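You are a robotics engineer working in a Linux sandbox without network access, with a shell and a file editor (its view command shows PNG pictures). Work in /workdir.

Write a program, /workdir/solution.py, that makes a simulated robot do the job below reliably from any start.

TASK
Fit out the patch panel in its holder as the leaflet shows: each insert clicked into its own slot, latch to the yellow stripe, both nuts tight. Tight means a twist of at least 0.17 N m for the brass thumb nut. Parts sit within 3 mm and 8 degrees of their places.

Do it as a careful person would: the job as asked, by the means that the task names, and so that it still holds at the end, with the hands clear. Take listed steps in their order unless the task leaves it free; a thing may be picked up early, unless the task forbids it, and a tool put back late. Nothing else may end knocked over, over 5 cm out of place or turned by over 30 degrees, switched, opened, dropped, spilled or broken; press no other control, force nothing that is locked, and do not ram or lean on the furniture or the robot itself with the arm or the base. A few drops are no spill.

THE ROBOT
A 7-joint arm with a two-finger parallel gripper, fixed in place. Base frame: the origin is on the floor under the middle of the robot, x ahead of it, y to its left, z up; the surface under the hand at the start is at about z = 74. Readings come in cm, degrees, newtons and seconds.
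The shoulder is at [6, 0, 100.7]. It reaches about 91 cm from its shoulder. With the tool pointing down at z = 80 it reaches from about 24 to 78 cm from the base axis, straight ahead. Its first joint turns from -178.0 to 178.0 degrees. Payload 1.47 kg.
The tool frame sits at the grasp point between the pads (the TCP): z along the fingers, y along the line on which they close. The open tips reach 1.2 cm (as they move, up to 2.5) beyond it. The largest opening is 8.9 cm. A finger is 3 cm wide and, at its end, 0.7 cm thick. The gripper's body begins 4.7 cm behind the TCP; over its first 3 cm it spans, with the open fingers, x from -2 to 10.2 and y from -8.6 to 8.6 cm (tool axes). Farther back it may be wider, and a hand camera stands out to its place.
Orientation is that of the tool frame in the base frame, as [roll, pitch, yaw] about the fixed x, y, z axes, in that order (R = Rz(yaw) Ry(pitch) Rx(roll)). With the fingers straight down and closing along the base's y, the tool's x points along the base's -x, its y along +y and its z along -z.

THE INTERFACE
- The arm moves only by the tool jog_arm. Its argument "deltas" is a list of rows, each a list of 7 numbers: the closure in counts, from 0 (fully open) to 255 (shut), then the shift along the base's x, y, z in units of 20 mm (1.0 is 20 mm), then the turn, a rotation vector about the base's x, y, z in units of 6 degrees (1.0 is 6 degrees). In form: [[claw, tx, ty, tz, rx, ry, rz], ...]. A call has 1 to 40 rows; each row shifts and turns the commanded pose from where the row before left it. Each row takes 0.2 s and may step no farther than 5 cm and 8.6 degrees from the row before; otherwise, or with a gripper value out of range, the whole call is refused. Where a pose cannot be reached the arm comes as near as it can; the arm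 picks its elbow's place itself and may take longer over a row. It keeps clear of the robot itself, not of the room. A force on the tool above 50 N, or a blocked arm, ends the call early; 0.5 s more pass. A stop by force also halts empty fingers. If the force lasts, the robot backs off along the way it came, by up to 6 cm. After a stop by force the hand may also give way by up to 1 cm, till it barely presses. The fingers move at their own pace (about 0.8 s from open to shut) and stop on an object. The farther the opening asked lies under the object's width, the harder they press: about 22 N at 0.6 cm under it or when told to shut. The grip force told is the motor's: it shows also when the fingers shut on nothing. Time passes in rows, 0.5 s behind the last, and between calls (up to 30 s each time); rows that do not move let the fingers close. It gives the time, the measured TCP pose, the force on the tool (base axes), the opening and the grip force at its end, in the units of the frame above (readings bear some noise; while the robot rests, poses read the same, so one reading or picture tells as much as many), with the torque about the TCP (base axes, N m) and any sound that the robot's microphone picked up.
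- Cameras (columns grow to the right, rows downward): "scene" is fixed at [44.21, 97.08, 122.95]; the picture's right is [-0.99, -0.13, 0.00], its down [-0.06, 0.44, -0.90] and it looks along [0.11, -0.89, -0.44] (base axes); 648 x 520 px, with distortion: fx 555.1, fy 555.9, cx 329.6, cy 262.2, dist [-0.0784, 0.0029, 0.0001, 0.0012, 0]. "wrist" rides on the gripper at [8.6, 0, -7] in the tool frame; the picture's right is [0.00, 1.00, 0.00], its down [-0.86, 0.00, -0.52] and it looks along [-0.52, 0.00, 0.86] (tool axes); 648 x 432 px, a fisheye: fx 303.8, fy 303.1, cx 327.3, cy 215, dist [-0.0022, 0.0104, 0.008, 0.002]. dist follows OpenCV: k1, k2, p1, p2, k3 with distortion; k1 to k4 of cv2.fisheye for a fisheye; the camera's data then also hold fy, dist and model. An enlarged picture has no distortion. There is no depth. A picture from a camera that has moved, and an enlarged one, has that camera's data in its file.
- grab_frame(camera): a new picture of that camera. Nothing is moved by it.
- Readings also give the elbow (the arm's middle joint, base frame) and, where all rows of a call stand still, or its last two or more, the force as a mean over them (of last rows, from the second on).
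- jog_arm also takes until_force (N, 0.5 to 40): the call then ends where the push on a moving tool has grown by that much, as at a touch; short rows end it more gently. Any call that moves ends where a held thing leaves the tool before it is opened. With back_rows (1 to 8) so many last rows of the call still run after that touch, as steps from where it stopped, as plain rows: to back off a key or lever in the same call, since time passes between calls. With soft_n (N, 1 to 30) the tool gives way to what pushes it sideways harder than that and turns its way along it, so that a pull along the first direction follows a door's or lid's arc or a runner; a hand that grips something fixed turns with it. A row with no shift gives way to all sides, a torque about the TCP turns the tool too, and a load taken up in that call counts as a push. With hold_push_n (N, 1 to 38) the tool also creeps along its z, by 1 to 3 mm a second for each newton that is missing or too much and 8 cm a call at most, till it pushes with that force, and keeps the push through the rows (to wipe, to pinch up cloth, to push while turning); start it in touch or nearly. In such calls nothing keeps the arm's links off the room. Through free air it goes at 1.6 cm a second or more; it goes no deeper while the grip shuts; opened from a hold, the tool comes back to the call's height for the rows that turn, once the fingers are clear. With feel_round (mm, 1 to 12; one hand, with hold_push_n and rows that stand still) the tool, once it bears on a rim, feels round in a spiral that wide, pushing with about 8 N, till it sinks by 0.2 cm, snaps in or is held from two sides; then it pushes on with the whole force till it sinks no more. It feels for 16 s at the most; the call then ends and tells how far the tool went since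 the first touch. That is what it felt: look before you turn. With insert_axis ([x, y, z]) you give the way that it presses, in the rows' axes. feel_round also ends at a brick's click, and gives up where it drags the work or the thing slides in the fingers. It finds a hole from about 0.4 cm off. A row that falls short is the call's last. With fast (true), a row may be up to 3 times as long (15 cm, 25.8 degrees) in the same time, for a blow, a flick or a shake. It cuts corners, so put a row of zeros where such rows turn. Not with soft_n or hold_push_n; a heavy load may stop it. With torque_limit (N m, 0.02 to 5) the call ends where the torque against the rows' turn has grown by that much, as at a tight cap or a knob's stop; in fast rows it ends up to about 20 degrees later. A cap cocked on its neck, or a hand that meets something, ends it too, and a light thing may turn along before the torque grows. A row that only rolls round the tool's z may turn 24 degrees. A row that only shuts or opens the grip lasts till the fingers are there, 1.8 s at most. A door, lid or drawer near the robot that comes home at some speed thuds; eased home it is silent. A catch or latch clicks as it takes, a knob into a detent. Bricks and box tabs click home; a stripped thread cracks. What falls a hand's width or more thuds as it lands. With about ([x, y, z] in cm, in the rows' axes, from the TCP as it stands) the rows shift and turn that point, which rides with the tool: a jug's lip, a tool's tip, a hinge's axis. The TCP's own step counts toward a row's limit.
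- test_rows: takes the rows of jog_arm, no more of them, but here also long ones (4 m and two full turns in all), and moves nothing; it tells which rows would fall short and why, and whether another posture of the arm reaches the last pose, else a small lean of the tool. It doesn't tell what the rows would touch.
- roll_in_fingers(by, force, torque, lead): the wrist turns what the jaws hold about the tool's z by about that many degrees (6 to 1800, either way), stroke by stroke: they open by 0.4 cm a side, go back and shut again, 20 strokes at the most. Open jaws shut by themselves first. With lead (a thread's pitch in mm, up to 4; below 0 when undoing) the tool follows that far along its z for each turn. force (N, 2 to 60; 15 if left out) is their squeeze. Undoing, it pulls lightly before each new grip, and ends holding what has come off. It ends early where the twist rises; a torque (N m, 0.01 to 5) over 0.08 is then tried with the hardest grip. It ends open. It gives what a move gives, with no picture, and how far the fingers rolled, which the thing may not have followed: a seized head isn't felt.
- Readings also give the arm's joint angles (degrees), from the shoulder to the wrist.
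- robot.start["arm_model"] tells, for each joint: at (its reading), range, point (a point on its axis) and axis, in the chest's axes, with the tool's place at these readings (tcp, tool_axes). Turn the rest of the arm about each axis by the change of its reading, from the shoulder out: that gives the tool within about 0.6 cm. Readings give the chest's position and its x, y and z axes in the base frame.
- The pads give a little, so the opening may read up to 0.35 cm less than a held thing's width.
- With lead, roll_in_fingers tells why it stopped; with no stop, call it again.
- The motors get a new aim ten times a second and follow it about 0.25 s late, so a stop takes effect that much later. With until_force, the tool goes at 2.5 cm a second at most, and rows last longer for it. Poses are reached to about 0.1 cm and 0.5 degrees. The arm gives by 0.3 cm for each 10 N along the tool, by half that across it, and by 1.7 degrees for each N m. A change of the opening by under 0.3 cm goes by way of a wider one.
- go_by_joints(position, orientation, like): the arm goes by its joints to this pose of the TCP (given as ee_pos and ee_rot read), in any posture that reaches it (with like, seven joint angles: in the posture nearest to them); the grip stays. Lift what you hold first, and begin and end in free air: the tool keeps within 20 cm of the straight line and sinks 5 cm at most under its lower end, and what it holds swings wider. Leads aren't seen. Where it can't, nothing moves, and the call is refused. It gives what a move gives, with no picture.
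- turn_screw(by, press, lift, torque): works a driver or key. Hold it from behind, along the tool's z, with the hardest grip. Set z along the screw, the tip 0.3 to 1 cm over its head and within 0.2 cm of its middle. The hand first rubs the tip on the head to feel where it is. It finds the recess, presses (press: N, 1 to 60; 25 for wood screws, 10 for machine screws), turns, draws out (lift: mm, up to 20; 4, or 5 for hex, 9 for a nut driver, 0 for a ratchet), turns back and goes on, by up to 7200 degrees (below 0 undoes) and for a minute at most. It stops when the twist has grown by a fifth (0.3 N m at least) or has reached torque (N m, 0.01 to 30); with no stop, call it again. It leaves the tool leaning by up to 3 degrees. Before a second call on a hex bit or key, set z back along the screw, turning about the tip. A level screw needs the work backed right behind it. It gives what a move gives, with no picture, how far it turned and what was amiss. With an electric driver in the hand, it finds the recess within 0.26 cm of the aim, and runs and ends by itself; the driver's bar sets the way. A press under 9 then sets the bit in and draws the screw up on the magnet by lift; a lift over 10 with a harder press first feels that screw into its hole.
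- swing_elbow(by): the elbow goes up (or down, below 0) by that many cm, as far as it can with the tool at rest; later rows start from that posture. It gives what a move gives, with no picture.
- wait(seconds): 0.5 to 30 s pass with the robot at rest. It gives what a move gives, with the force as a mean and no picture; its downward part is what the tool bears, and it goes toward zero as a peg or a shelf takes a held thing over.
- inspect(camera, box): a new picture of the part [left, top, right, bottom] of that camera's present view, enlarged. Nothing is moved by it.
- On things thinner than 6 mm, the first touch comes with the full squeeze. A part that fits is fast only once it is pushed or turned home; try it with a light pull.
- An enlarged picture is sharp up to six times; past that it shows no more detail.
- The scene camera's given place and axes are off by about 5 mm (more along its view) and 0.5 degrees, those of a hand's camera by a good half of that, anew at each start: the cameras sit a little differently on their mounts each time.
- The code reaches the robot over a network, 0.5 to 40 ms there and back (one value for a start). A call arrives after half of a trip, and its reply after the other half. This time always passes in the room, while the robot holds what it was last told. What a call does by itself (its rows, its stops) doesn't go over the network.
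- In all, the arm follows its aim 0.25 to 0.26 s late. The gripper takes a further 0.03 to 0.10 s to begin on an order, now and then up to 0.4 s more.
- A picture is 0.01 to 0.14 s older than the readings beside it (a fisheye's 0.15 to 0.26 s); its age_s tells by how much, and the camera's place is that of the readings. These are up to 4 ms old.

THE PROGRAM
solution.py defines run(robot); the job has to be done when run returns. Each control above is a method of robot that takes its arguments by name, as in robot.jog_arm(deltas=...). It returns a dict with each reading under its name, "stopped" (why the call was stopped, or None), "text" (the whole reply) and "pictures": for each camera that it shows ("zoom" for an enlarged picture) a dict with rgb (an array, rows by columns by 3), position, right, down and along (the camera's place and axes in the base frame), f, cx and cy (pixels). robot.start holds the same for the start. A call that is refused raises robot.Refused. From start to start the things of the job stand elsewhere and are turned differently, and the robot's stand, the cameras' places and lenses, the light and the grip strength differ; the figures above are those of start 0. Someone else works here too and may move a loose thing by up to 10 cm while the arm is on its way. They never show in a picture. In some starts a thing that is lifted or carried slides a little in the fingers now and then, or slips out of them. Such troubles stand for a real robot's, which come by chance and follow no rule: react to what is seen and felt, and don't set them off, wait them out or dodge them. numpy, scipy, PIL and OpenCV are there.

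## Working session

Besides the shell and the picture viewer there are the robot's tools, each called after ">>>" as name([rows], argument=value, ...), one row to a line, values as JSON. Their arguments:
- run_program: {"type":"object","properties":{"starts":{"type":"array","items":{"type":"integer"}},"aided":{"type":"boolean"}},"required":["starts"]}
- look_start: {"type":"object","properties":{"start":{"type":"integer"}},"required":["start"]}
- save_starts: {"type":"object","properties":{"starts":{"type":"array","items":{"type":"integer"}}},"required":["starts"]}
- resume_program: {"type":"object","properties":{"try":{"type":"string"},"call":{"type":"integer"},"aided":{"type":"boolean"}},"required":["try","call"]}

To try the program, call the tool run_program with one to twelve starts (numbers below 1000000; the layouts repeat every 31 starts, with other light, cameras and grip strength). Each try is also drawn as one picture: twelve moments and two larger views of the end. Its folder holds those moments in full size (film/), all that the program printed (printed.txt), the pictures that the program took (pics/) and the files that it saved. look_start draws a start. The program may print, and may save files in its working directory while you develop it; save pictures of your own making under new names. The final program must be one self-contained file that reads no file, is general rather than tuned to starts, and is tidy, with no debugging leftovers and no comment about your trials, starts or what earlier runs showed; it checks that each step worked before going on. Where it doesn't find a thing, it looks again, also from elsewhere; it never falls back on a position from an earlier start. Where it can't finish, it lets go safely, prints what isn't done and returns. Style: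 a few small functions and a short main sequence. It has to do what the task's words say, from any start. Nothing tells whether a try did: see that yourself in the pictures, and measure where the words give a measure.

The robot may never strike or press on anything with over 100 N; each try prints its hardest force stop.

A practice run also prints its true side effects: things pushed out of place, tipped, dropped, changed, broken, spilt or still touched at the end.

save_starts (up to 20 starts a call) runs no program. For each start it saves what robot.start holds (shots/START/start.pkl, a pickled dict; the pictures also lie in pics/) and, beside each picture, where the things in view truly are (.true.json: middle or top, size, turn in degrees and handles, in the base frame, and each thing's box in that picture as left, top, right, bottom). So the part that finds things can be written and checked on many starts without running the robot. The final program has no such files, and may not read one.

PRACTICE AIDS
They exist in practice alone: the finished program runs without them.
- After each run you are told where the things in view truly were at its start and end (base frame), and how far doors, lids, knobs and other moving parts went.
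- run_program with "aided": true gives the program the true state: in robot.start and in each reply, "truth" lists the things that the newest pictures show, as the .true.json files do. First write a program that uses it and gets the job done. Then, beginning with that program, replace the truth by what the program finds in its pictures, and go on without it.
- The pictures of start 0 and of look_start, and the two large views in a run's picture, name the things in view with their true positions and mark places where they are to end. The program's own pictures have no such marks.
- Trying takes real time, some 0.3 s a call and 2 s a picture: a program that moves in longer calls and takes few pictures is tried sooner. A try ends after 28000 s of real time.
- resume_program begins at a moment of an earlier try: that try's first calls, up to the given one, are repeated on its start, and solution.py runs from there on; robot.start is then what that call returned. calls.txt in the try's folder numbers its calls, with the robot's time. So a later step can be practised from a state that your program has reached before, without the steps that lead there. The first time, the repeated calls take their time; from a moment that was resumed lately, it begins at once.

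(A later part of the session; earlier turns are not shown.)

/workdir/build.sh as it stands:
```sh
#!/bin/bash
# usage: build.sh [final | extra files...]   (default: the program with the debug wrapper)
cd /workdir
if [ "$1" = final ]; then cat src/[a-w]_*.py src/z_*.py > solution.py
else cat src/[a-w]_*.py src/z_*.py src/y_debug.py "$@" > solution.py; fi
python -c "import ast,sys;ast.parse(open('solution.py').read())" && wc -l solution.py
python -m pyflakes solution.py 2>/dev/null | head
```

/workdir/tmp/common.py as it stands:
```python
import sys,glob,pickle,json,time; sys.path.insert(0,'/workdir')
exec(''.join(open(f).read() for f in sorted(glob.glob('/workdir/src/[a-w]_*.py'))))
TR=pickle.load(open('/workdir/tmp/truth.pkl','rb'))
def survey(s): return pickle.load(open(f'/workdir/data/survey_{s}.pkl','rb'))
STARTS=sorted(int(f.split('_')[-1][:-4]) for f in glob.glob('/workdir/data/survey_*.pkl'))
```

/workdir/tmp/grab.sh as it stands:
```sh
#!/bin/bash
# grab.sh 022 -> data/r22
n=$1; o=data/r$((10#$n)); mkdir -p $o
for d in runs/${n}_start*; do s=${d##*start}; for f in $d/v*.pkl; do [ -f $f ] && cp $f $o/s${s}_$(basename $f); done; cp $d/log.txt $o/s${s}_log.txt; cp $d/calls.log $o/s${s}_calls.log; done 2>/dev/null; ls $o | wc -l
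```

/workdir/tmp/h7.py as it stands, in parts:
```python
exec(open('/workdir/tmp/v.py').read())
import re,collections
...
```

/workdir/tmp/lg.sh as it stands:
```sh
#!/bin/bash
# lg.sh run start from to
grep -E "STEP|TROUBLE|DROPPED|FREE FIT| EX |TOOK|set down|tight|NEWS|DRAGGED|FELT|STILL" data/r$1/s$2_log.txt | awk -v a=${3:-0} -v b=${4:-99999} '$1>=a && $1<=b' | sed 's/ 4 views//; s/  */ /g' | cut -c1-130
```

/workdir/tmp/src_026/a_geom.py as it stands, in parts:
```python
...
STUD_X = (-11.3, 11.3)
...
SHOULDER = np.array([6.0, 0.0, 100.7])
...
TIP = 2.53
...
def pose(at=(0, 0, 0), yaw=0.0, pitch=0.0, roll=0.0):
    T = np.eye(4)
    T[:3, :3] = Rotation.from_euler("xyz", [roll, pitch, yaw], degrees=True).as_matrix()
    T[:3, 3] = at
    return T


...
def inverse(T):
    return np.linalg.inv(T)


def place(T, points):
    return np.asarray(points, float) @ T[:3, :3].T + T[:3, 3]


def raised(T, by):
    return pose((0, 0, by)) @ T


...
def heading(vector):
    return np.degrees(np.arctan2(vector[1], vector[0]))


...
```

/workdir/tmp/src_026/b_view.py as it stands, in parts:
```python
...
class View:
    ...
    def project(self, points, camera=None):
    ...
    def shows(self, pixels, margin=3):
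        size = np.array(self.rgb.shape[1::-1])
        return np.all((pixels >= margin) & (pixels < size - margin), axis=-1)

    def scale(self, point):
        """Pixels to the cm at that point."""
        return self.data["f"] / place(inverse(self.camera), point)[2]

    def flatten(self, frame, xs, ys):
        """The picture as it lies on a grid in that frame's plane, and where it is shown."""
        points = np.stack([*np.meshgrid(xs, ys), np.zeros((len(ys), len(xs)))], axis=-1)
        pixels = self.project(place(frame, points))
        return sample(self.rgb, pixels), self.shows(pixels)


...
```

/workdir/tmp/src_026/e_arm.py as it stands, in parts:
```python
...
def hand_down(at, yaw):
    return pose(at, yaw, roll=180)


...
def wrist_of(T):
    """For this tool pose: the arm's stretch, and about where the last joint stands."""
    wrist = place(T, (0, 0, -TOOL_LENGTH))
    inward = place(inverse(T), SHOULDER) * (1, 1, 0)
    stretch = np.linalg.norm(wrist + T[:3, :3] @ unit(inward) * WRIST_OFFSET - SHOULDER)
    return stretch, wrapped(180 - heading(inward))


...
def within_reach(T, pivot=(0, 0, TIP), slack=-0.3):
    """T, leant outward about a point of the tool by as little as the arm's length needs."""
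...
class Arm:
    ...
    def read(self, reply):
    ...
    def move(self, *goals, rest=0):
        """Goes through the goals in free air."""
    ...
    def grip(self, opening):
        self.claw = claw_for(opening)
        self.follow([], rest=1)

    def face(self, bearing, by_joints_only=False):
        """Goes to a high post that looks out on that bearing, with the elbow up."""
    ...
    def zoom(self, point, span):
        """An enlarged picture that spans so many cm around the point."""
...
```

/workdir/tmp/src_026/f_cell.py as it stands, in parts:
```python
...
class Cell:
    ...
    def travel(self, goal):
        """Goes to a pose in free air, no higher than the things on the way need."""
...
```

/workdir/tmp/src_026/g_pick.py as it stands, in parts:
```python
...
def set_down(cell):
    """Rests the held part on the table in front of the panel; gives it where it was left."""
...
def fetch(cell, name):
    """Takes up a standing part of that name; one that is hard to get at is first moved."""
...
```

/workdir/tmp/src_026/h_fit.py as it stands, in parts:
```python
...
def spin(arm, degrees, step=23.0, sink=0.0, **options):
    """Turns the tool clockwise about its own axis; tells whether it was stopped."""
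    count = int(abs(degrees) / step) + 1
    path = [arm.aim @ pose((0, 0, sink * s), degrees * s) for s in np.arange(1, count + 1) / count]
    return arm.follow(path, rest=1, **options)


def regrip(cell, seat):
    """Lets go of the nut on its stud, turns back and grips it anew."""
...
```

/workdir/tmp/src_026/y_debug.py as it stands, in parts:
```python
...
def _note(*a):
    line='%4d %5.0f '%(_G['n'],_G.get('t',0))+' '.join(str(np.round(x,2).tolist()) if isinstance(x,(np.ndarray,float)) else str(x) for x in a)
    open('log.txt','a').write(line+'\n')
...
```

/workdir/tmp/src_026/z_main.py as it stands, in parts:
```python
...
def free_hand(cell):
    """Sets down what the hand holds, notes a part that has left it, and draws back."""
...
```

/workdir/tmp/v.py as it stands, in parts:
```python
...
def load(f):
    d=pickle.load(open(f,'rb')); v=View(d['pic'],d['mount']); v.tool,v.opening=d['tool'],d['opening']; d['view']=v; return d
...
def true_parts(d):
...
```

View /workdir/tmp/leaf0.png

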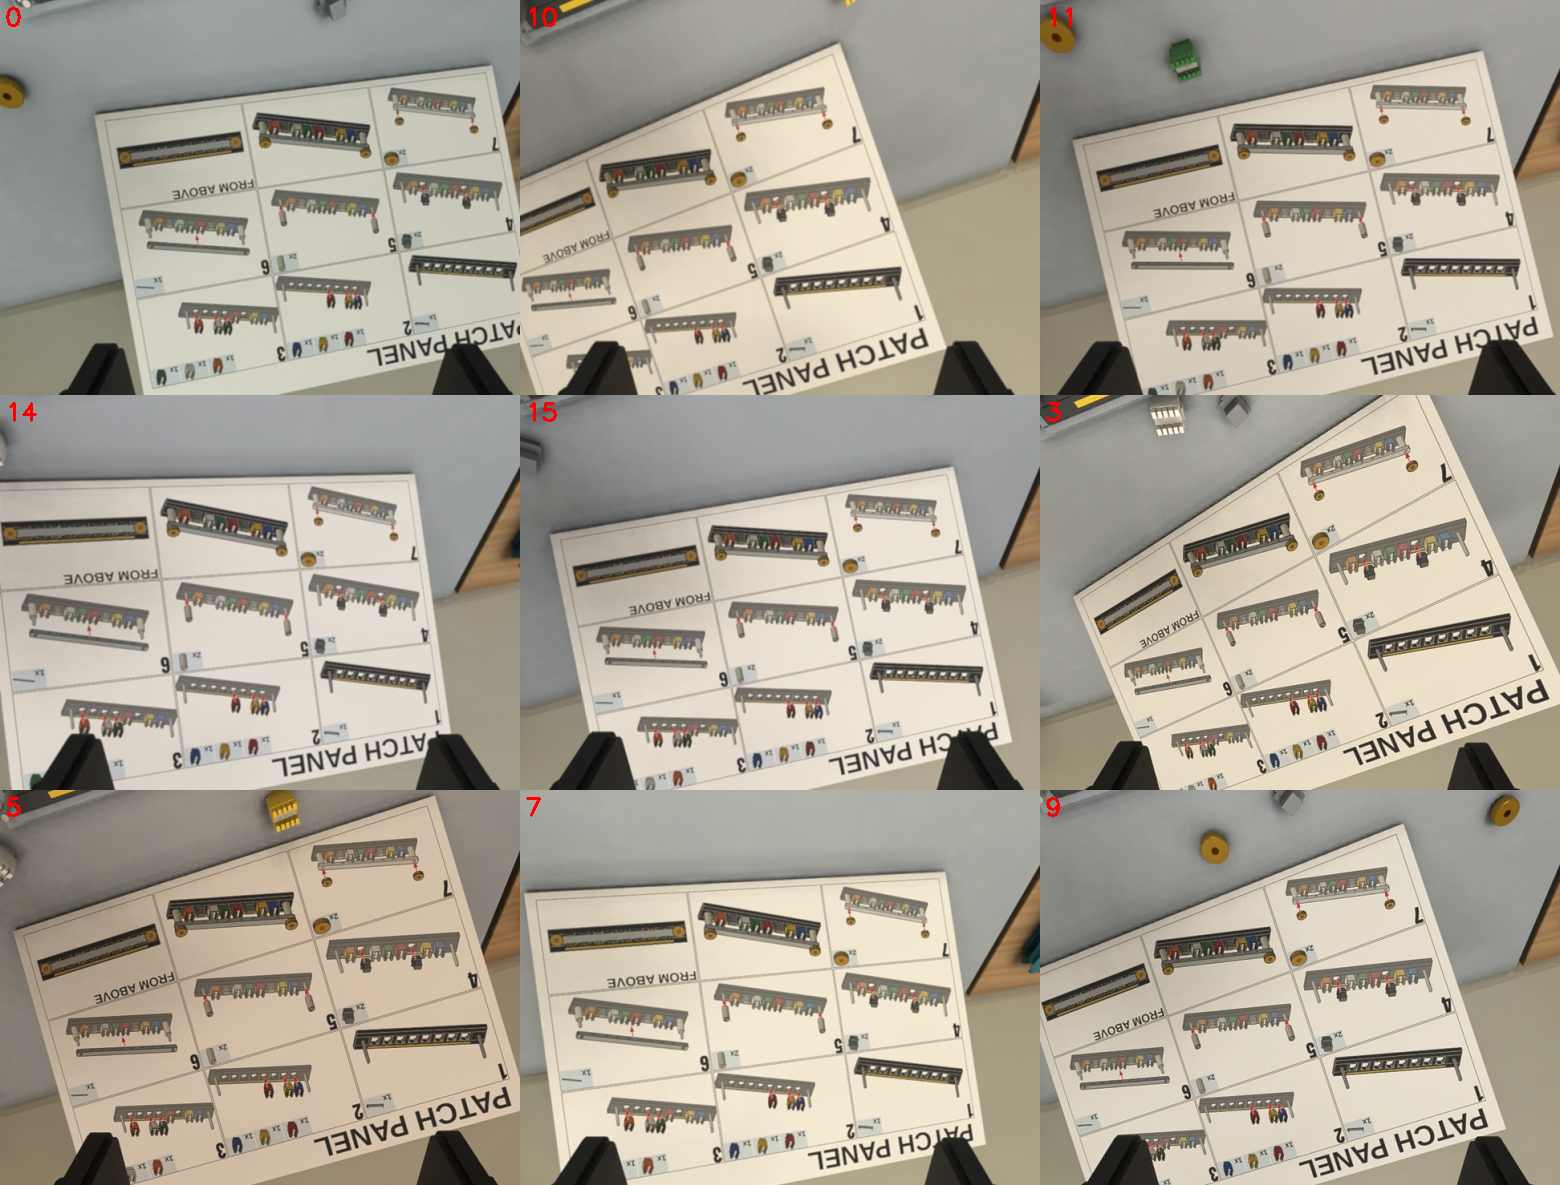

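View /workdir/tmp/leaf1.png

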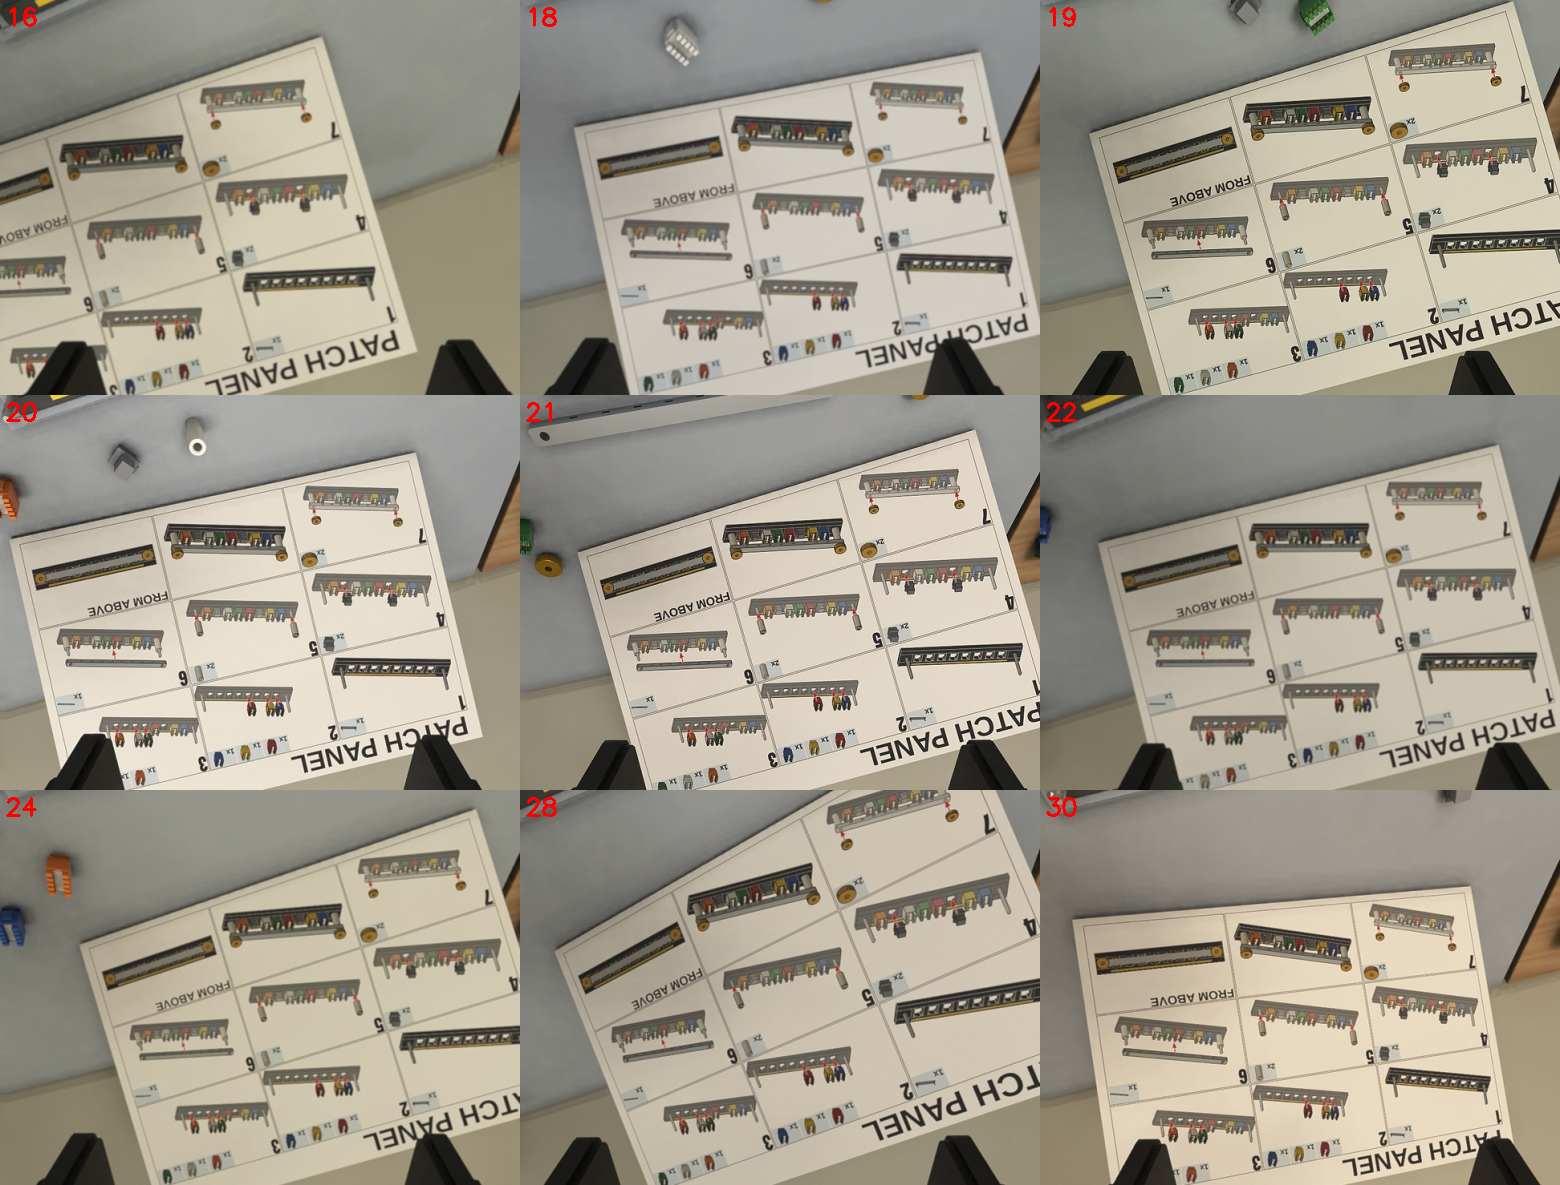

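```bash
cd /workdir; ls runs/028_start21 runs/028_start21/pics; ls runs/026_start1002 | head -20; ls runs/026_start1002/film; python - <<'E'
import cv2,glob,numpy as np
a=cv2.imread('runs/028_start21/leaf.png')[20:170,0:500]; a=cv2.resize(a,None,fx=3,fy=3,interpolation=cv2.INTER_CUBIC)
cv2.imwrite('tmp/o.png',a)
E
```

```text
runs/028_start21:
calls.txt
film
film.png
leaf.png
leaf2.png
pics
printed.txt
solution.py

runs/028_start21/pics:
000_scene.json
000_scene.png
000_wrist.json
000_wrist.png
004_zoom.json
004_zoom.png
008_zoom.json
008_zoom.png
009_zoom.json
009_zoom.png
calls.log
calls.txt
film
film.png
log.txt
pics
printed.txt
solution.py
v0029_001_look.pkl
v0029_002_look.pkl
v0029_003_look.pkl
v0029_004_look.pkl
v0029_005_look.pkl
v0029_006_look.pkl
v0038_007_look.pkl
v0055_008_look.pkl
v0057_009_look.pkl
v0060_010_look.pkl
v0075_011_look.pkl
v0093_012_look.pkl
00_0s.png
01_28s.png
02_83s.png
03_111s.png
04_140s.png
05_194s.png
06_260s.png
07_322s.png
08_407s.png
09_514s.png
10_636s.png
11_752s.png
```

View /workdir/tmp/o.png

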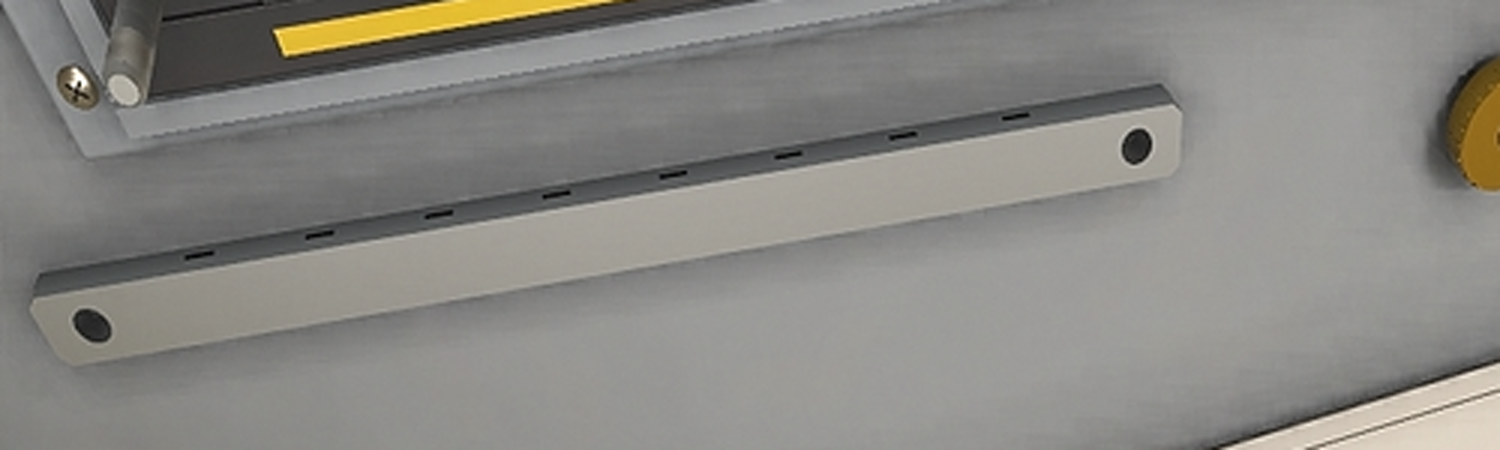

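```bash
cd /workdir; cat > tmp/b1.py <<'E'
exec(open('/workdir/tmp/v.py').read())
best={1:[], -1:[]}
for f in sorted(glob.glob('data/r26/*look.pkl')+glob.glob('data/r18/*look.pkl'))[::1]:
    try: d=load(f)
    except Exception as e: continue
    v=d['view']
    for p in true_parts(d):
        if p.kind=='bar' and p.pose[2,3]<74.2:
            mid=place(p.pose,(11.3,0,.5))
            if not v.shows(v.project(place(p.pose,[(6,0,.5),(16,0,.5)]))).all(): continue
            e=place(inverse(p.pose),v.eye)-(11.3,0,.5)
            s=e[1]/np.linalg.norm(e)
            best[1 if s>0 else -1].append((abs(s)*v.scale(mid),f,p.pose))
rows=[]
for side in (1,-1):
    for sc,f,T in sorted(best[side],key=lambda a:-a[0])[:5]:
        v=load(f)['view']
        fr=T@pose((0,.7*side,0),roll=90)
        im,_=v.flatten(fr,np.arange(-2,24.6,.025),np.arange(1.8,-.6,-.025))
        im=np.uint8(np.clip(im*1.3,0,255)).copy(); cv2.putText(im,'%+d %s'%(side,f[5:20]),(5,20),0,.6,(255,0,0),2); rows.append(im)
cv2.imwrite('tmp/o.png',np.vstack(rows)[...,::-1])
E
OMP_NUM_THREADS=1 python tmp/b1.py
```

```text
(no output)
```

View /workdir/tmp/o.png

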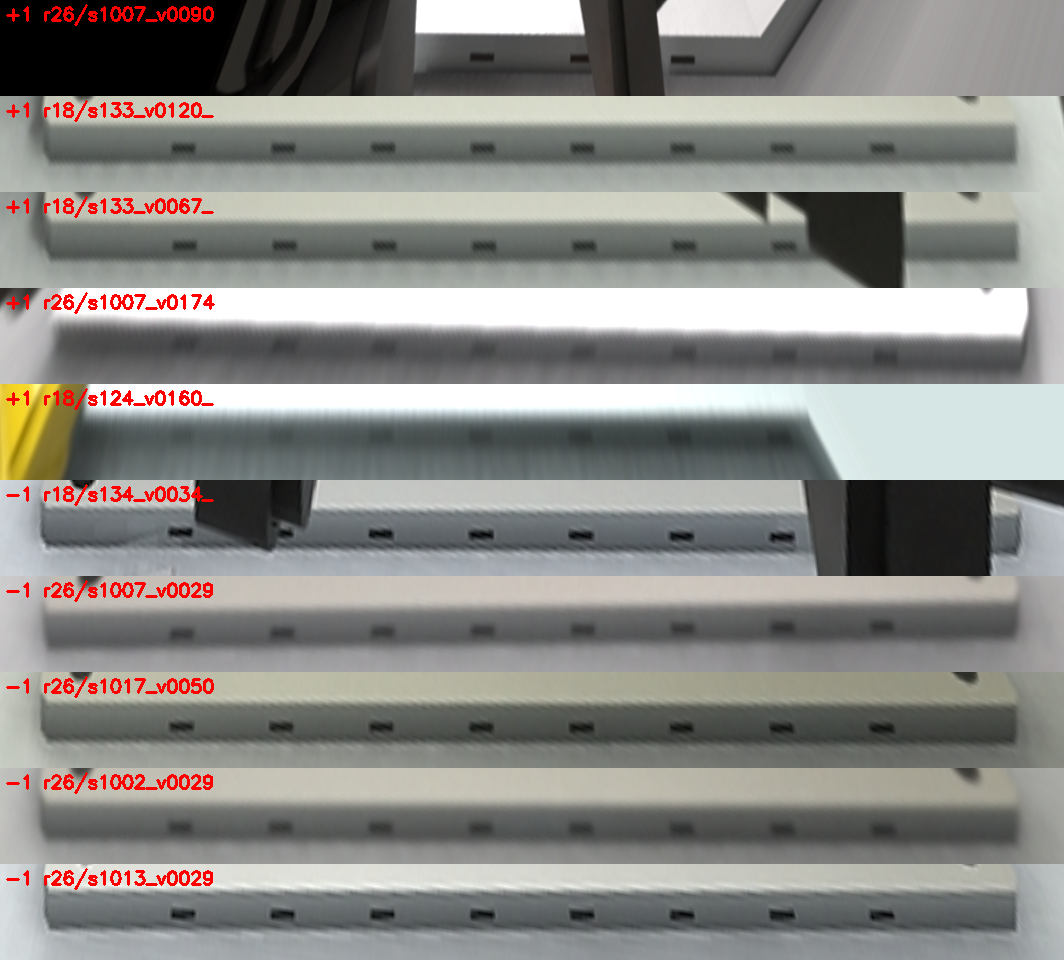

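```bash
cd /workdir; cat > tmp/x_nut.py <<'E'

# ---- practice only: short job, the bar is first laid on its side; then the nuts are tried
STEPS=STEPS[8:]
_persist=persist; _turn=resting_turn
def persist(cell,name,x,z):
    global resting_turn
    if name=='bar':
        try:
            fetch(cell,name)
            resting_turn=lambda held:(pose(roll=180-64),0)
            part=set_down(cell)
            resting_turn=_turn
            cell.arm.face(heading(part.middle-SHOULDER)); cell.stray=part
        except Trouble as t:
            resting_turn=_turn; free_hand(cell)
        _note('LAID',[(t['centre'],t.get('tilt')) for t in _G['truth'] if 'cable bar' in t['name']])
    return _persist(cell,name,x,z)
_job=_run
def _run(robot):
    _job(robot)
    cell=_G['cell']; arm=cell.arm
    for x in STUD_X:
        seat=pose((x,0,4.6)); at=place(cell.panel@seat,(0,0,TIP+.4))
        yaw=min(range(0,360,5),key=lambda y:abs(wrist_of(hand_down(at,y))[1]+100))
        arm.grip(3.3); cell.travel(within_reach(hand_down(at+(0,0,3),yaw))); arm.zoom(at-(0,0,2.5),14)
        def yaw_now(): return min((t for t in _G['truth'] if 'nut' in t['name']),key=lambda t:np.linalg.norm(t['centre']-at))['yaw']
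        ys=[yaw_now()]
        for limit in (.12,.15,.17,.19,.21):
            regrip(cell,seat); s=spin(arm,50,step=2,torque_limit=limit); ys.append((limit,bool(s),yaw_now(),arm.reply['ft_torque'][2]))
        print('nut',x,'grip',arm.reply['gripper_force'],ys)
        arm.grip(3.3); arm.move(within_reach(raised(arm.tool,3)))
E
./build.sh tmp/x_nut.py
```

```text
1766 solution.py
```

>>> run_program(starts=[214,216,217,218,219,220], aided=true)

```text
start 214: the program crashed; ended at 824 s after 335 calls; force stops 0; side effects: none; picture: runs/029_start214/film.png
truly, at the start (base frame, cm): cable bar middle [47.8, 8.3, 74.5], turned -1.0 degrees; long spacer middle [54.8, 33.2, 75.8], turned -98.0 degrees; long spacer middle [53.6, -12.0, 75.8], turned -91.0 degrees; blue keystone jack middle [42.4, 2.7, 75.6], turned 76.0 degrees; yellow keystone jack middle [60.4, 13.0, 75.6], turned -89.0 degrees; blank insert middle [71.6, -23.5, 75.2], turned 112.0 degrees; red keystone jack middle [42.6, 20.5, 75.6], turned 156.0 degrees; green keystone jack middle [70.5, -9.6, 75.6], turned -128.0 degrees; white keystone jack middle [53.0, 15.0, 75.6], turned 134.0 degrees; blank insert middle [66.3, 29.1, 75.2], turned 77.0 degrees; orange keystone jack middle [55.9, 25.4, 75.6], turned 13.0 degrees; brass thumb nut middle [50.2, 40.0, 74.7], turned -167.0 degrees; brass thumb nut middle [59.5, -6.7, 74.7], turned -150.0 degrees
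truly, at the end (base frame, cm): cable bar middle [46.7, 7.1, 74.7], turned 0.0 degrees; long spacer middle [67.5, 22.3, 78.0], turned -159.0 degrees; long spacer middle [67.6, -0.4, 78.0], turned -45.0 degrees; blue keystone jack middle [42.4, 2.7, 75.6], turned 76.0 degrees; yellow keystone jack middle [60.4, 13.0, 75.6], turned -89.0 degrees; blank insert middle [71.6, -23.5, 75.2], turned 112.0 degrees; red keystone jack middle [42.6, 20.5, 75.6], turned 156.0 degrees; green keystone jack middle [70.5, -9.6, 75.6], turned -128.0 degrees; white keystone jack middle [53.0, 15.0, 75.6], turned 134.0 degrees; blank insert middle [66.3, 29.1, 75.2], turned 77.0 degrees; orange keystone jack middle [55.9, 25.4, 75.6], turned 13.0 degrees; brass thumb nut middle [50.2, 40.0, 74.7], turned -167.0 degrees; brass thumb nut middle [64.5, -8.3, 74.7], turned -148.0 degrees; patch panel middle [67.5, 11.0, 78.6], turned -90.0 degrees; patch panel leaflet middle [88.4, 13.1, 87.3], turned -81.0 degrees; grey washing basket middle [53.0, 62.4, 76.0], turned -90.0 degrees
truly, parts that move: first orange patch plug latch turns from 0 (shut) to 8 (open) degrees: -0 at the start, -0 to -0 on the way, -0 at the end
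bar: the fingers are empty
bar: the fingers are empty
bar: the fingers are empty
bar: the fingers are empty
bar: the fingers are empty
bar: the fingers are empty
Stopped: the bar could not be fitted.
Not done: bar, nut, nut.
calls 335 sim 824.0 real 1202 cpu 293 MB 313
Traceback (most recent call last):
  File "solution.py", line 1734, in run
    try: _run(_Robot(robot))
         ~~~~^^^^^^^^^^^^^^^
  File "solution.py", line 1764, in _run
    regrip(cell,seat); s=spin(arm,50,step=2,torque_limit=limit); ys.append((limit,bool(s),yaw_now(),arm.reply['ft_torque'][2]))
    ~~~~~~^^^^^^^^^^^
  File "solution.py", line 1412, in regrip
    raise Trouble("the nut is not on its stud")
<run_path>.Trouble: the nut is not on its stud

start 216: the program ran to its end; ended at 611 s after 347 calls; force stops 0; side effects: none; picture: runs/029_start216/film.png
truly, at the start (base frame, cm): cable bar middle [51.4, 18.3, 74.5], turned -89.0 degrees; long spacer middle [47.7, 24.8, 75.8], turned -39.0 degrees; long spacer middle [45.5, -0.8, 75.8], turned 120.0 degrees; blue keystone jack middle [48.0, 35.3, 75.6], turned -91.0 degrees; yellow keystone jack middle [43.6, 25.7, 75.6], turned 137.0 degrees; blank insert middle [64.7, -7.8, 75.2], turned -91.0 degrees; red keystone jack middle [64.5, 46.7, 75.6], turned 39.0 degrees; green keystone jack middle [55.9, 20.4, 75.6], turned -9.0 degrees; white keystone jack middle [47.3, 18.5, 75.6], turned 86.0 degrees; blank insert middle [70.8, 38.9, 75.2], turned 95.0 degrees; orange keystone jack middle [42.9, 38.3, 75.6], turned -100.0 degrees; brass thumb nut middle [47.7, 46.1, 74.7], turned 28.0 degrees; brass thumb nut middle [65.7, -2.9, 74.7], turned 66.0 degrees; orange patch lead middle [54.5, -22.3, 74.3];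 first orange patch plug middle [64.1, -17.7, 74.5], turned -90.0 degrees; second orange patch plug middle [64.1, -26.9, 74.5], turned -90.0 degrees
truly, at the end (base frame, cm): cable bar middle [62.5, 20.9, 80.3], turned -90.0 degrees; long spacer middle [62.5, 32.2, 78.0], turned -93.0 degrees; long spacer middle [62.5, 9.7, 78.0], turned 157.0 degrees; blue keystone jack middle [48.0, 35.3, 75.6], turned -91.0 degrees; yellow keystone jack middle [43.6, 25.7, 75.6], turned 137.0 degrees; blank insert middle [64.7, -7.8, 75.2], turned -91.0 degrees; red keystone jack middle [64.5, 46.7, 75.6], turned 39.0 degrees; green keystone jack middle [55.9, 20.4, 75.6], turned -9.0 degrees; white keystone jack middle [47.3, 18.5, 75.6], turned 86.0 degrees; blank insert middle [70.8, 38.9, 75.2], turned 95.0 degrees; orange keystone jack middle [42.9, 38.3, 75.6], turned -100.0 degrees; brass thumb nut middle [62.6, 32.3, 81.5], turned -14.0 degrees; brass thumb nut middle [62.4, 9.7, 81.5], turned 52.0 degrees; patch panel middle [62.5, 21.0, 78.6], turned -90.0 degrees; patch panel leaflet middle [87.9, 20.9, 87.3], turned -100.0 degrees; first orange patch plug middle [64.1, -17.7, 74.5], turned -90.0 degrees
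truly, parts that move: first orange patch plug latch turns from 0 (shut) to 8 (open) degrees: -0 at the start, -0 to -0 on the way, -0 at the end
nut -11.3 grip 27.6 [-15.0, (0.12, True, -13.0, -0.04), (0.15, True, -13.0, -0.1), (0.17, True, -13.0, -0.07), (0.19, True, -13.0, -0.06), (0.21, True, -14.0, -0.03)]
nut 11.3 grip 27.8 [52.0, (0.12, True, 52.0, -0.1), (0.15, True, 52.0, -0.16), (0.17, True, 52.0, -0.06), (0.19, True, 52.0, -0.1), (0.21, True, 52.0, -0.04)]
calls 347 sim 611.0 real 1108 cpu 143 MB 295

start 217: the program ran to its end; ended at 602 s after 335 calls; force stops 0; side effects: none; picture: runs/029_start217/film.png
truly, at the start (base frame, cm): cable bar middle [54.6, 26.7, 74.5], turned -87.0 degrees; long spacer middle [47.8, 20.0, 75.8], turned -70.0 degrees; long spacer middle [51.9, -4.2, 75.8], turned 163.0 degrees; blue keystone jack middle [49.9, -0.3, 75.6], turned 156.0 degrees; yellow keystone jack middle [69.9, 44.3, 75.6], turned 150.0 degrees; blank insert middle [69.9, 30.5, 75.2], turned -165.0 degrees; red keystone jack middle [47.5, 24.0, 75.6], turned -62.0 degrees; green keystone jack middle [59.1, 5.3, 75.6], turned -117.0 degrees; white keystone jack middle [37.5, 11.7, 75.6], turned -146.0 degrees; blank insert middle [48.0, 15.0, 75.2], turned 69.0 degrees; orange keystone jack middle [39.1, 37.1, 75.6], turned 160.0 degrees; brass thumb nut middle [51.4, 45.5, 74.7], turned -92.0 degrees; brass thumb nut middle [70.9, 1.7, 74.7], turned 163.0 degrees
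truly, at the end (base frame, cm): cable bar middle [62.6, 21.1, 80.3], turned -90.0 degrees; long spacer middle [62.6, 32.4, 78.0], turned -84.0 degrees; long spacer middle [62.5, 9.8, 78.0], turned 156.0 degrees; blue keystone jack middle [49.9, -0.3, 75.6], turned 156.0 degrees; yellow keystone jack middle [69.9, 44.3, 75.6], turned 150.0 degrees; blank insert middle [69.9, 30.5, 75.2], turned -165.0 degrees; red keystone jack middle [47.5, 24.0, 75.6], turned -62.0 degrees; green keystone jack middle [59.1, 5.3, 75.6], turned -117.0 degrees; white keystone jack middle [37.5, 11.7, 75.6], turned -146.0 degrees; blank insert middle [48.0, 15.0, 75.2], turned 69.0 degrees; orange keystone jack middle [39.1, 37.1, 75.6], turned 160.0 degrees; brass thumb nut middle [62.5, 32.4, 81.5], turned -132.0 degrees; brass thumb nut middle [62.5, 9.8, 81.5], turned 112.0 degrees; patch panel middle [62.5, 21.1, 78.6], turned -90.0 degrees; patch panel leaflet middle [87.1, 26.9, 87.3], turned -97.0 degrees; first orange patch plug latch middle [65.5, -17.7, 75.0], turned to -0.0 degrees (shut 0.0, open 8.0)
truly, parts that move: first orange patch plug latch turns from 0 (shut) to 8 (open) degrees: -0 at the start, -0 to -0 on the way, -0 at the end; second orange patch plug latch turns from 0 (shut) to 8 (open) degrees: -0 at the start, -0 to -0 on the way, -0 at the end
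nut -11.3 grip 28.3 [-129.0, (0.12, True, -129.0, -0.16), (0.15, True, -130.0, -0.08), (0.17, True, -130.0, -0.06), (0.19, True, -131.0, -0.06), (0.21, True, -132.0, -0.08)]
nut 11.3 grip 28.1 [114.0, (0.12, True, 112.0, 0.0), (0.15, True, 113.0, -0.13), (0.17, True, 112.0, -0.11), (0.19, True, 113.0, -0.12), (0.21, True, 112.0, -0.07)]
calls 335 sim 601.8 real 1094 cpu 150 MB 288

start 218: the program ran to its end; ended at 1876 s after 874 calls; force stops 0; side effects: none; picture: runs/029_start218/film.png
truly, at the start (base frame, cm): cable bar middle [53.7, 15.7, 74.5], turned 9.0 degrees; long spacer middle [57.1, 37.0, 75.8], turned -138.0 degrees; long spacer middle [64.0, -7.2, 75.8], turned -107.0 degrees; blue keystone jack middle [80.4, 22.1, 75.6], turned 165.0 degrees; yellow keystone jack middle [50.5, 6.3, 75.6], turned -64.0 degrees; blank insert middle [80.0, 14.5, 75.2], turned -41.0 degrees; red keystone jack middle [76.9, 37.1, 75.6], turned 110.0 degrees; green keystone jack middle [65.0, 3.5, 75.6], turned 117.0 degrees; white keystone jack middle [80.5, 8.4, 75.6], turned 161.0 degrees; blank insert middle [64.5, 24.7, 75.2], turned -94.0 degrees; orange keystone jack middle [62.7, 9.1, 75.6], turned 30.0 degrees; brass thumb nut middle [66.5, 32.5, 74.7], turned -169.0 degrees; brass thumb nut middle [82.0, -6.3, 74.7], turned 70.0 degrees; patch panel middle [72.5, 11.0, 78.6], turned -90.0 degrees; orange patch lead middle [64.5, -32.3, 74.3]
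truly, at the end (base frame, cm): cable bar middle [72.4, 10.9, 80.3], turned -90.0 degrees; long spacer middle [72.5, 22.2, 78.0], turned 149.0 degrees; long spacer middle [72.4, -0.4, 78.0], turned -76.0 degrees; blue keystone jack middle [80.4, 22.1, 75.6], turned 165.0 degrees; yellow keystone jack middle [50.5, 6.3, 75.6], turned -64.0 degrees; blank insert middle [80.0, 14.5, 75.2], turned -41.0 degrees; red keystone jack middle [76.9, 37.1, 75.6], turned 110.0 degrees; green keystone jack middle [65.0, 3.5, 75.6], turned 117.0 degrees; white keystone jack middle [80.5, 8.4, 75.6], turned 161.0 degrees; blank insert middle [64.5, 24.7, 75.2], turned -94.0 degrees; orange keystone jack middle [62.7, 9.1, 75.6], turned 30.0 degrees; brass thumb nut middle [72.5, 22.3, 81.5], turned -22.0 degrees; brass thumb nut middle [72.5, -0.3, 81.5], turned 121.0 degrees; patch panel middle [72.5, 11.0, 78.6], turned -90.0 degrees; patch panel leaflet middle [96.8, 14.3, 87.3], turned -87.0 degrees; first orange patch plug latch middle [75.5, -27.7, 75.0], turned to -0.0 degrees (shut 0.0, open 8.0)
truly, parts that move: first orange patch plug latch turns from 0 (shut) to 8 (open) degrees: -0 at the start, -0 to -0 on the way, -0 at the end
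bar: the bar could not be stood up
bar: the bar could not be stood up
nut -11.3 grip 27.8 [-23.0, (0.12, True, -22.0, -0.15), (0.15, True, -21.0, -0.14), (0.17, True, -21.0, -0.14), (0.19, True, -21.0, -0.12), (0.21, True, -22.0, -0.1)]
nut 11.3 grip 28.2 [120.0, (0.12, True, 120.0, -0.08), (0.15, True, 121.0, -0.11), (0.17, True, 121.0, -0.08), (0.19, True, 121.0, -0.16), (0.21, True, 121.0, -0.14)]
calls 874 sim 1876.0 real 2507 cpu 473 MB 290

start 219: the program ran to its end; ended at 595 s after 337 calls; force stops 0; side effects: none; picture: runs/029_start219/film.png
truly, at the start (base frame, cm): cable bar middle [59.6, 10.1, 74.5], turned 100.0 degrees; long spacer middle [73.8, 15.4, 75.8], turned 20.0 degrees; long spacer middle [67.5, -17.7, 75.8], turned -35.0 degrees; blue keystone jack middle [55.9, -9.7, 75.6], turned 94.0 degrees; yellow keystone jack middle [53.4, 35.6, 75.6], turned -81.0 degrees; blank insert middle [76.5, 3.3, 75.2], turned 155.0 degrees; red keystone jack middle [59.1, -14.2, 75.6], turned -110.0 degrees; green keystone jack middle [61.8, -18.5, 75.6], turned -88.0 degrees; white keystone jack middle [70.7, -8.5, 75.6], turned -124.0 degrees; blank insert middle [80.3, 36.6, 75.2], turned -138.0 degrees; orange keystone jack middle [59.5, -4.9, 75.6], turned -11.0 degrees; brass thumb nut middle [59.5, 38.7, 74.7], turned 63.0 degrees; brass thumb nut middle [69.5, -13.0, 74.7], turned -93.0 degrees; patch panel middle [67.5, 11.0, 78.6], turned -90.0 degrees
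truly, at the end (base frame, cm): cable bar middle [67.6, 11.0, 80.3], turned 90.0 degrees; long spacer middle [67.5, 22.2, 78.0], turned 10.0 degrees; long spacer middle [67.5, -0.4, 78.0], turned -9.0 degrees; blue keystone jack middle [55.9, -9.7, 75.6], turned 94.0 degrees; yellow keystone jack middle [53.4, 35.6, 75.6], turned -81.0 degrees; blank insert middle [76.5, 3.3, 75.2], turned 155.0 degrees; red keystone jack middle [59.1, -14.2, 75.6], turned -110.0 degrees; green keystone jack middle [61.8, -18.5, 75.6], turned -88.0 degrees; white keystone jack middle [70.7, -8.5, 75.6], turned -124.0 degrees; blank insert middle [80.3, 36.6, 75.2], turned -138.0 degrees; orange keystone jack middle [59.5, -4.9, 75.6], turned -11.0 degrees; brass thumb nut middle [67.5, 22.3, 81.5], turned 27.0 degrees; brass thumb nut middle [67.5, -0.3, 81.5], turned -127.0 degrees; patch panel middle [67.5, 11.0, 78.6], turned -90.0 degrees; patch panel leaflet middle [92.5, 10.8, 87.3], turned -100.0 degrees; first orange patch plug latch middle [70.5, -27.7, 75.0], turned to -0.0 degrees (shut 0.0, open 8.0)
truly, parts that move: first orange patch plug latch turns from 0 (shut) to 8 (open) degrees: -0 at the start, -0 to -0 on the way, -0 at the end
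nut -11.3 grip 23.4 [27.0, (0.12, True, 27.0, -0.13), (0.15, True, 27.0, -0.11), (0.17, True, 27.0, -0.08), (0.19, True, 27.0, -0.05), (0.21, True, 27.0, -0.03)]
nut 11.3 grip 22.7 [-126.0, (0.12, True, -126.0, -0.06), (0.15, True, -126.0, -0.08), (0.17, True, -126.0, -0.06), (0.19, True, -126.0, -0.1), (0.21, True, -127.0, 0.0)]
calls 337 sim 594.9 real 1041 cpu 123 MB 288

start 220: the program ran to its end; ended at 763 s after 394 calls; force stops 0; side effects: none; picture: runs/029_start220/film.png
truly, at the start (base frame, cm): cable bar middle [60.8, 16.8, 74.5], turned -88.0 degrees; long spacer middle [74.0, 23.1, 75.8], turned 161.0 degrees; long spacer middle [63.0, -10.1, 75.8], turned -79.0 degrees; blue keystone jack middle [48.1, 5.5, 75.6], turned 148.0 degrees; yellow keystone jack middle [56.2, 19.5, 75.6], turned 55.0 degrees; blank insert middle [78.2, -19.9, 75.2], turned -24.0 degrees; red keystone jack middle [53.6, 38.6, 75.6], turned -106.0 degrees; green keystone jack middle [41.9, 2.6, 75.6], turned -81.0 degrees; white keystone jack middle [72.0, 6.7, 75.6], turned -14.0 degrees; blank insert middle [73.6, 11.6, 75.2], turned 113.0 degrees; orange keystone jack middle [53.0, 13.8, 75.6], turned -156.0 degrees; brass thumb nut middle [53.6, 30.7, 74.7], turned -42.0 degrees; brass thumb nut middle [62.3, -17.3, 74.7], turned -150.0 degrees; patch panel middle [67.5, 11.0, 78.6], turned -90.0 degrees
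truly, at the end (base frame, cm): cable bar middle [67.5, 11.0, 80.3], turned -90.0 degrees; long spacer middle [67.5, -0.4, 78.0], turned 67.0 degrees; long spacer middle [67.6, 22.2, 78.0], turned -95.0 degrees; blue keystone jack middle [48.1, 5.5, 75.6], turned 148.0 degrees; yellow keystone jack middle [56.2, 19.5, 75.6], turned 55.0 degrees; blank insert middle [78.2, -19.9, 75.2], turned -24.0 degrees; red keystone jack middle [53.6, 38.6, 75.6], turned -106.0 degrees; green keystone jack middle [41.9, 2.6, 75.6], turned -81.0 degrees; white keystone jack middle [72.0, 6.7, 75.6], turned -14.0 degrees; blank insert middle [73.6, 11.6, 75.2], turned 113.0 degrees; orange keystone jack middle [53.0, 13.8, 75.6], turned -156.0 degrees; brass thumb nut middle [67.5, 22.3, 81.5], turned -74.0 degrees; brass thumb nut middle [67.4, -0.3, 81.5], turned -174.0 degrees; patch panel middle [67.5, 11.0, 78.6], turned -90.0 degrees; patch panel leaflet middle [90.8, 8.8, 87.3], turned -77.0 degrees; first orange patch plug middle [69.1, -27.7, 74.5], turned -90.0 degrees
truly, parts that move: first orange patch plug latch turns from 0 (shut) to 8 (open) degrees: -0 at the start, -0 to -0 on the way, -0 at the end
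nut -11.3 grip 27.7 [-73.0, (0.12, True, -73.0, -0.07), (0.15, True, -73.0, -0.06), (0.17, True, -73.0, 0.0), (0.19, True, -73.0, -0.05), (0.21, True, -74.0, -0.01)]
nut 11.3 grip 27.7 [-172.0, (0.12, True, -172.0, -0.14), (0.15, True, -172.0, -0.1), (0.17, True, -172.0, -0.07), (0.19, True, -173.0, -0.04), (0.21, True, -174.0, -0.07)]
calls 394 sim 762.6 real 1247 cpu 188 MB 294
```

```bash
cd /workdir; tmp/grab.sh 029; tmp/lg.sh 29 214 | sed -n 1,32p; echo; tmp/lg.sh 29 218 | grep -E "set down|TOOK|LAID" | head -24
```

```text
237
 35 89 STEP spacer -11.3
 57 128 STEP spacer 11.3
 84 170 TROUBLE there is no room to set down the bar
 91 184 set down [3.0, -20.9, -1.7] tilt 0.3 ([0.04, -0.01, 0.11], -179.9, 'tilt', 0)
 100 201 FREE FIT [3.2, -20.9, -1.7] tilt 15 m 0.60 w 1215
 100 201 EX [3.0, -9.6] bar ([0.03, -0.19, 0.11], -179.3, 'tilt', 0)
 107 232 TOOK cost 16.38 lean [-0.0, -0.0, -0.0]
 114 244 set down [3.0, -20.9, -1.7] tilt 0.59 ([0.04, 0.03, 0.14], -180.0, 'tilt', 0)
 125 267 FREE FIT [3.2, -20.9, -1.7] tilt 16 m 0.58 w 1043
 125 267 EX [3.0, -9.6] bar ([0.07, -0.18, 0.16], -179.2, 'tilt', 0)
 131 294 TOOK cost 16.81 lean [-0.0, -0.0, -0.0]
 139 307 set down [3.0, -20.9, -1.6] tilt 0.33 ([0.14, 0.04, 0.18], -179.9, 'tilt', 0)
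 150 328 FREE FIT [3.2, -21.0, -1.7] tilt 15 m 0.56 w 1219
 150 328 EX [3.0, -9.6] bar ([0.07, -0.18, 0.15], -179.3, 'tilt', 0)
 158 359 TOOK cost 16.35 lean [-0.0, -0.0, -0.0]
 163 369 set down [3.0, -21.0, -1.7] tilt 0.63 ([0.04, 0.02, 0.16], 179.8, 'tilt', 0)
 174 390 FREE FIT [2.8, -21.0, -1.8] tilt 14 m 0.60 w 1044
 174 390 EX [3.1, -9.7] bar ([0.07, 0.18, 0.03], 179.3, 'tilt', 0)
 182 421 TOOK cost 17.15 lean [-0.0, -0.0, -0.0]
 187 432 set down [3.0, -21.0, -1.7] tilt 2.72 ([0.04, 0.01, 0.07], 179.6, 'tilt', 0)
 198 454 FREE FIT [3.2, -21.0, -1.6] tilt 1 m 0.72 w 1271
 198 454 EX [3.1, -9.7] bar ([0.02, -0.14, 0.23], -179.1, 'tilt', 0)
 198 454 STEP bar -11.3
 208 485 TROUBLE the fingers are empty
 213 494 NEWS [-0.0, -0.0] [[0.9, -9.2], [18.1, -2.8], [1.4, -16.3]]
 222 516 FREE FIT [1.6, -20.7, -1.6] tilt 91 m 0.53 w 1060
 222 516 EX [0.9, -9.2] bar ([-0.15, -0.12, 0.02], -179.1, 'tilt', 90)
 232 552 TOOK cost 9.29 lean [-0.0, -0.0, -0.0]
 238 565 set down [2.9, -21.0, -0.9] tilt 40.1 ([-0.13, 0.99, 0.68], -179.5, 'tilt', 90)
 249 587 FREE FIT [3.4, -20.7, -3.4] tilt 79 m 0.43 w 837
 249 587 EX [2.8, -9.7] bar ([-0.04, -0.48, 2.36], -177.1, 'tilt', 90)
 255 615 TROUBLE the fingers are empty

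 78 158 TROUBLE there is no room to set down the bar
 86 172 set down [-6.1, -21.0, -1.7] tilt 0.14 ([0.12, 0.07, 0.07], 179.8, 'tilt', 0)
 103 221 TOOK cost 15.94 lean [-0.0, 0.0, 0.0]
 111 234 set down [-6.1, -21.0, -1.7] tilt 0.99 ([0.05, -0.04, 0.08], 179.7, 'tilt', 0)
 129 286 TOOK cost 16.12 lean [-0.0, 0.0, 0.0]
 134 296 set down [-6.0, -20.9, -1.7] tilt 1.24 ([-0.01, -0.0, 0.04], 179.7, 'tilt', 0)
 153 348 TOOK cost 17.42 lean [0.1, 6.0, 0.0]
 158 358 set down [-6.2, -21.0, -1.8] tilt 1.25 ([0.07, 0.03, -0.07], 179.7, 'tilt', 0)
 177 410 TOOK cost 17.4 lean [0.1, 6.0, 0.0]
 183 421 set down [-6.0, -21.0, -1.8] tilt 1.19 ([-0.02, -0.0, -0.08], 179.7, 'tilt', 0)
 205 477 TOOK cost 15.99 lean [-0.0, 0.0, 0.0]
 211 489 set down [-6.0, -21.0, -1.7] tilt 0.96 ([-0.04, -0.03, 0.03], 179.9, 'tilt', 0)
 233 540 TOOK cost 17.22 lean [-0.0, -0.0, -0.0]
 239 552 set down [-6.0, -21.0, -1.7] tilt 2.38 ([0.07, 0.01, 0.01], 179.4, 'tilt', 0)
 257 604 TOOK cost 16.29 lean [-0.0, 0.0, 0.0]
 265 618 set down [-5.9, -21.0, -1.7] tilt 1.95 ([-0.06, 0.03, 0.01], 179.7, 'tilt', 0)
 283 669 TOOK cost 15.82 lean [-0.0, 0.0, 0.0]
 288 679 set down [-5.9, -21.0, -1.7] tilt 1.27 ([-0.01, 0.0, 0.03], 179.6, 'tilt', 0)
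 308 732 TOOK cost 15.73 lean [-0.0, 0.0, 0.0]
 314 744 set down [-6.0, -20.9, -1.7] tilt 1.42 ([-0.01, -0.04, 0.01], 179.8, 'tilt', 0)
 336 796 TOOK cost 17.37 lean [0.09, 6.0, 0.0]
 343 809 set down [-6.0, -20.8, -1.8] tilt 1.19 ([0.03, -0.04, -0.02], 179.6, 'tilt', 0)
 363 863 TOOK cost 15.43 lean [-0.0, 0.0, 0.0]
 369 874 set down [-6.0, -21.1, -1.7] tilt 0.71 ([-0.05, -0.04, 0.03], 179.5, 'tilt', 0)
```

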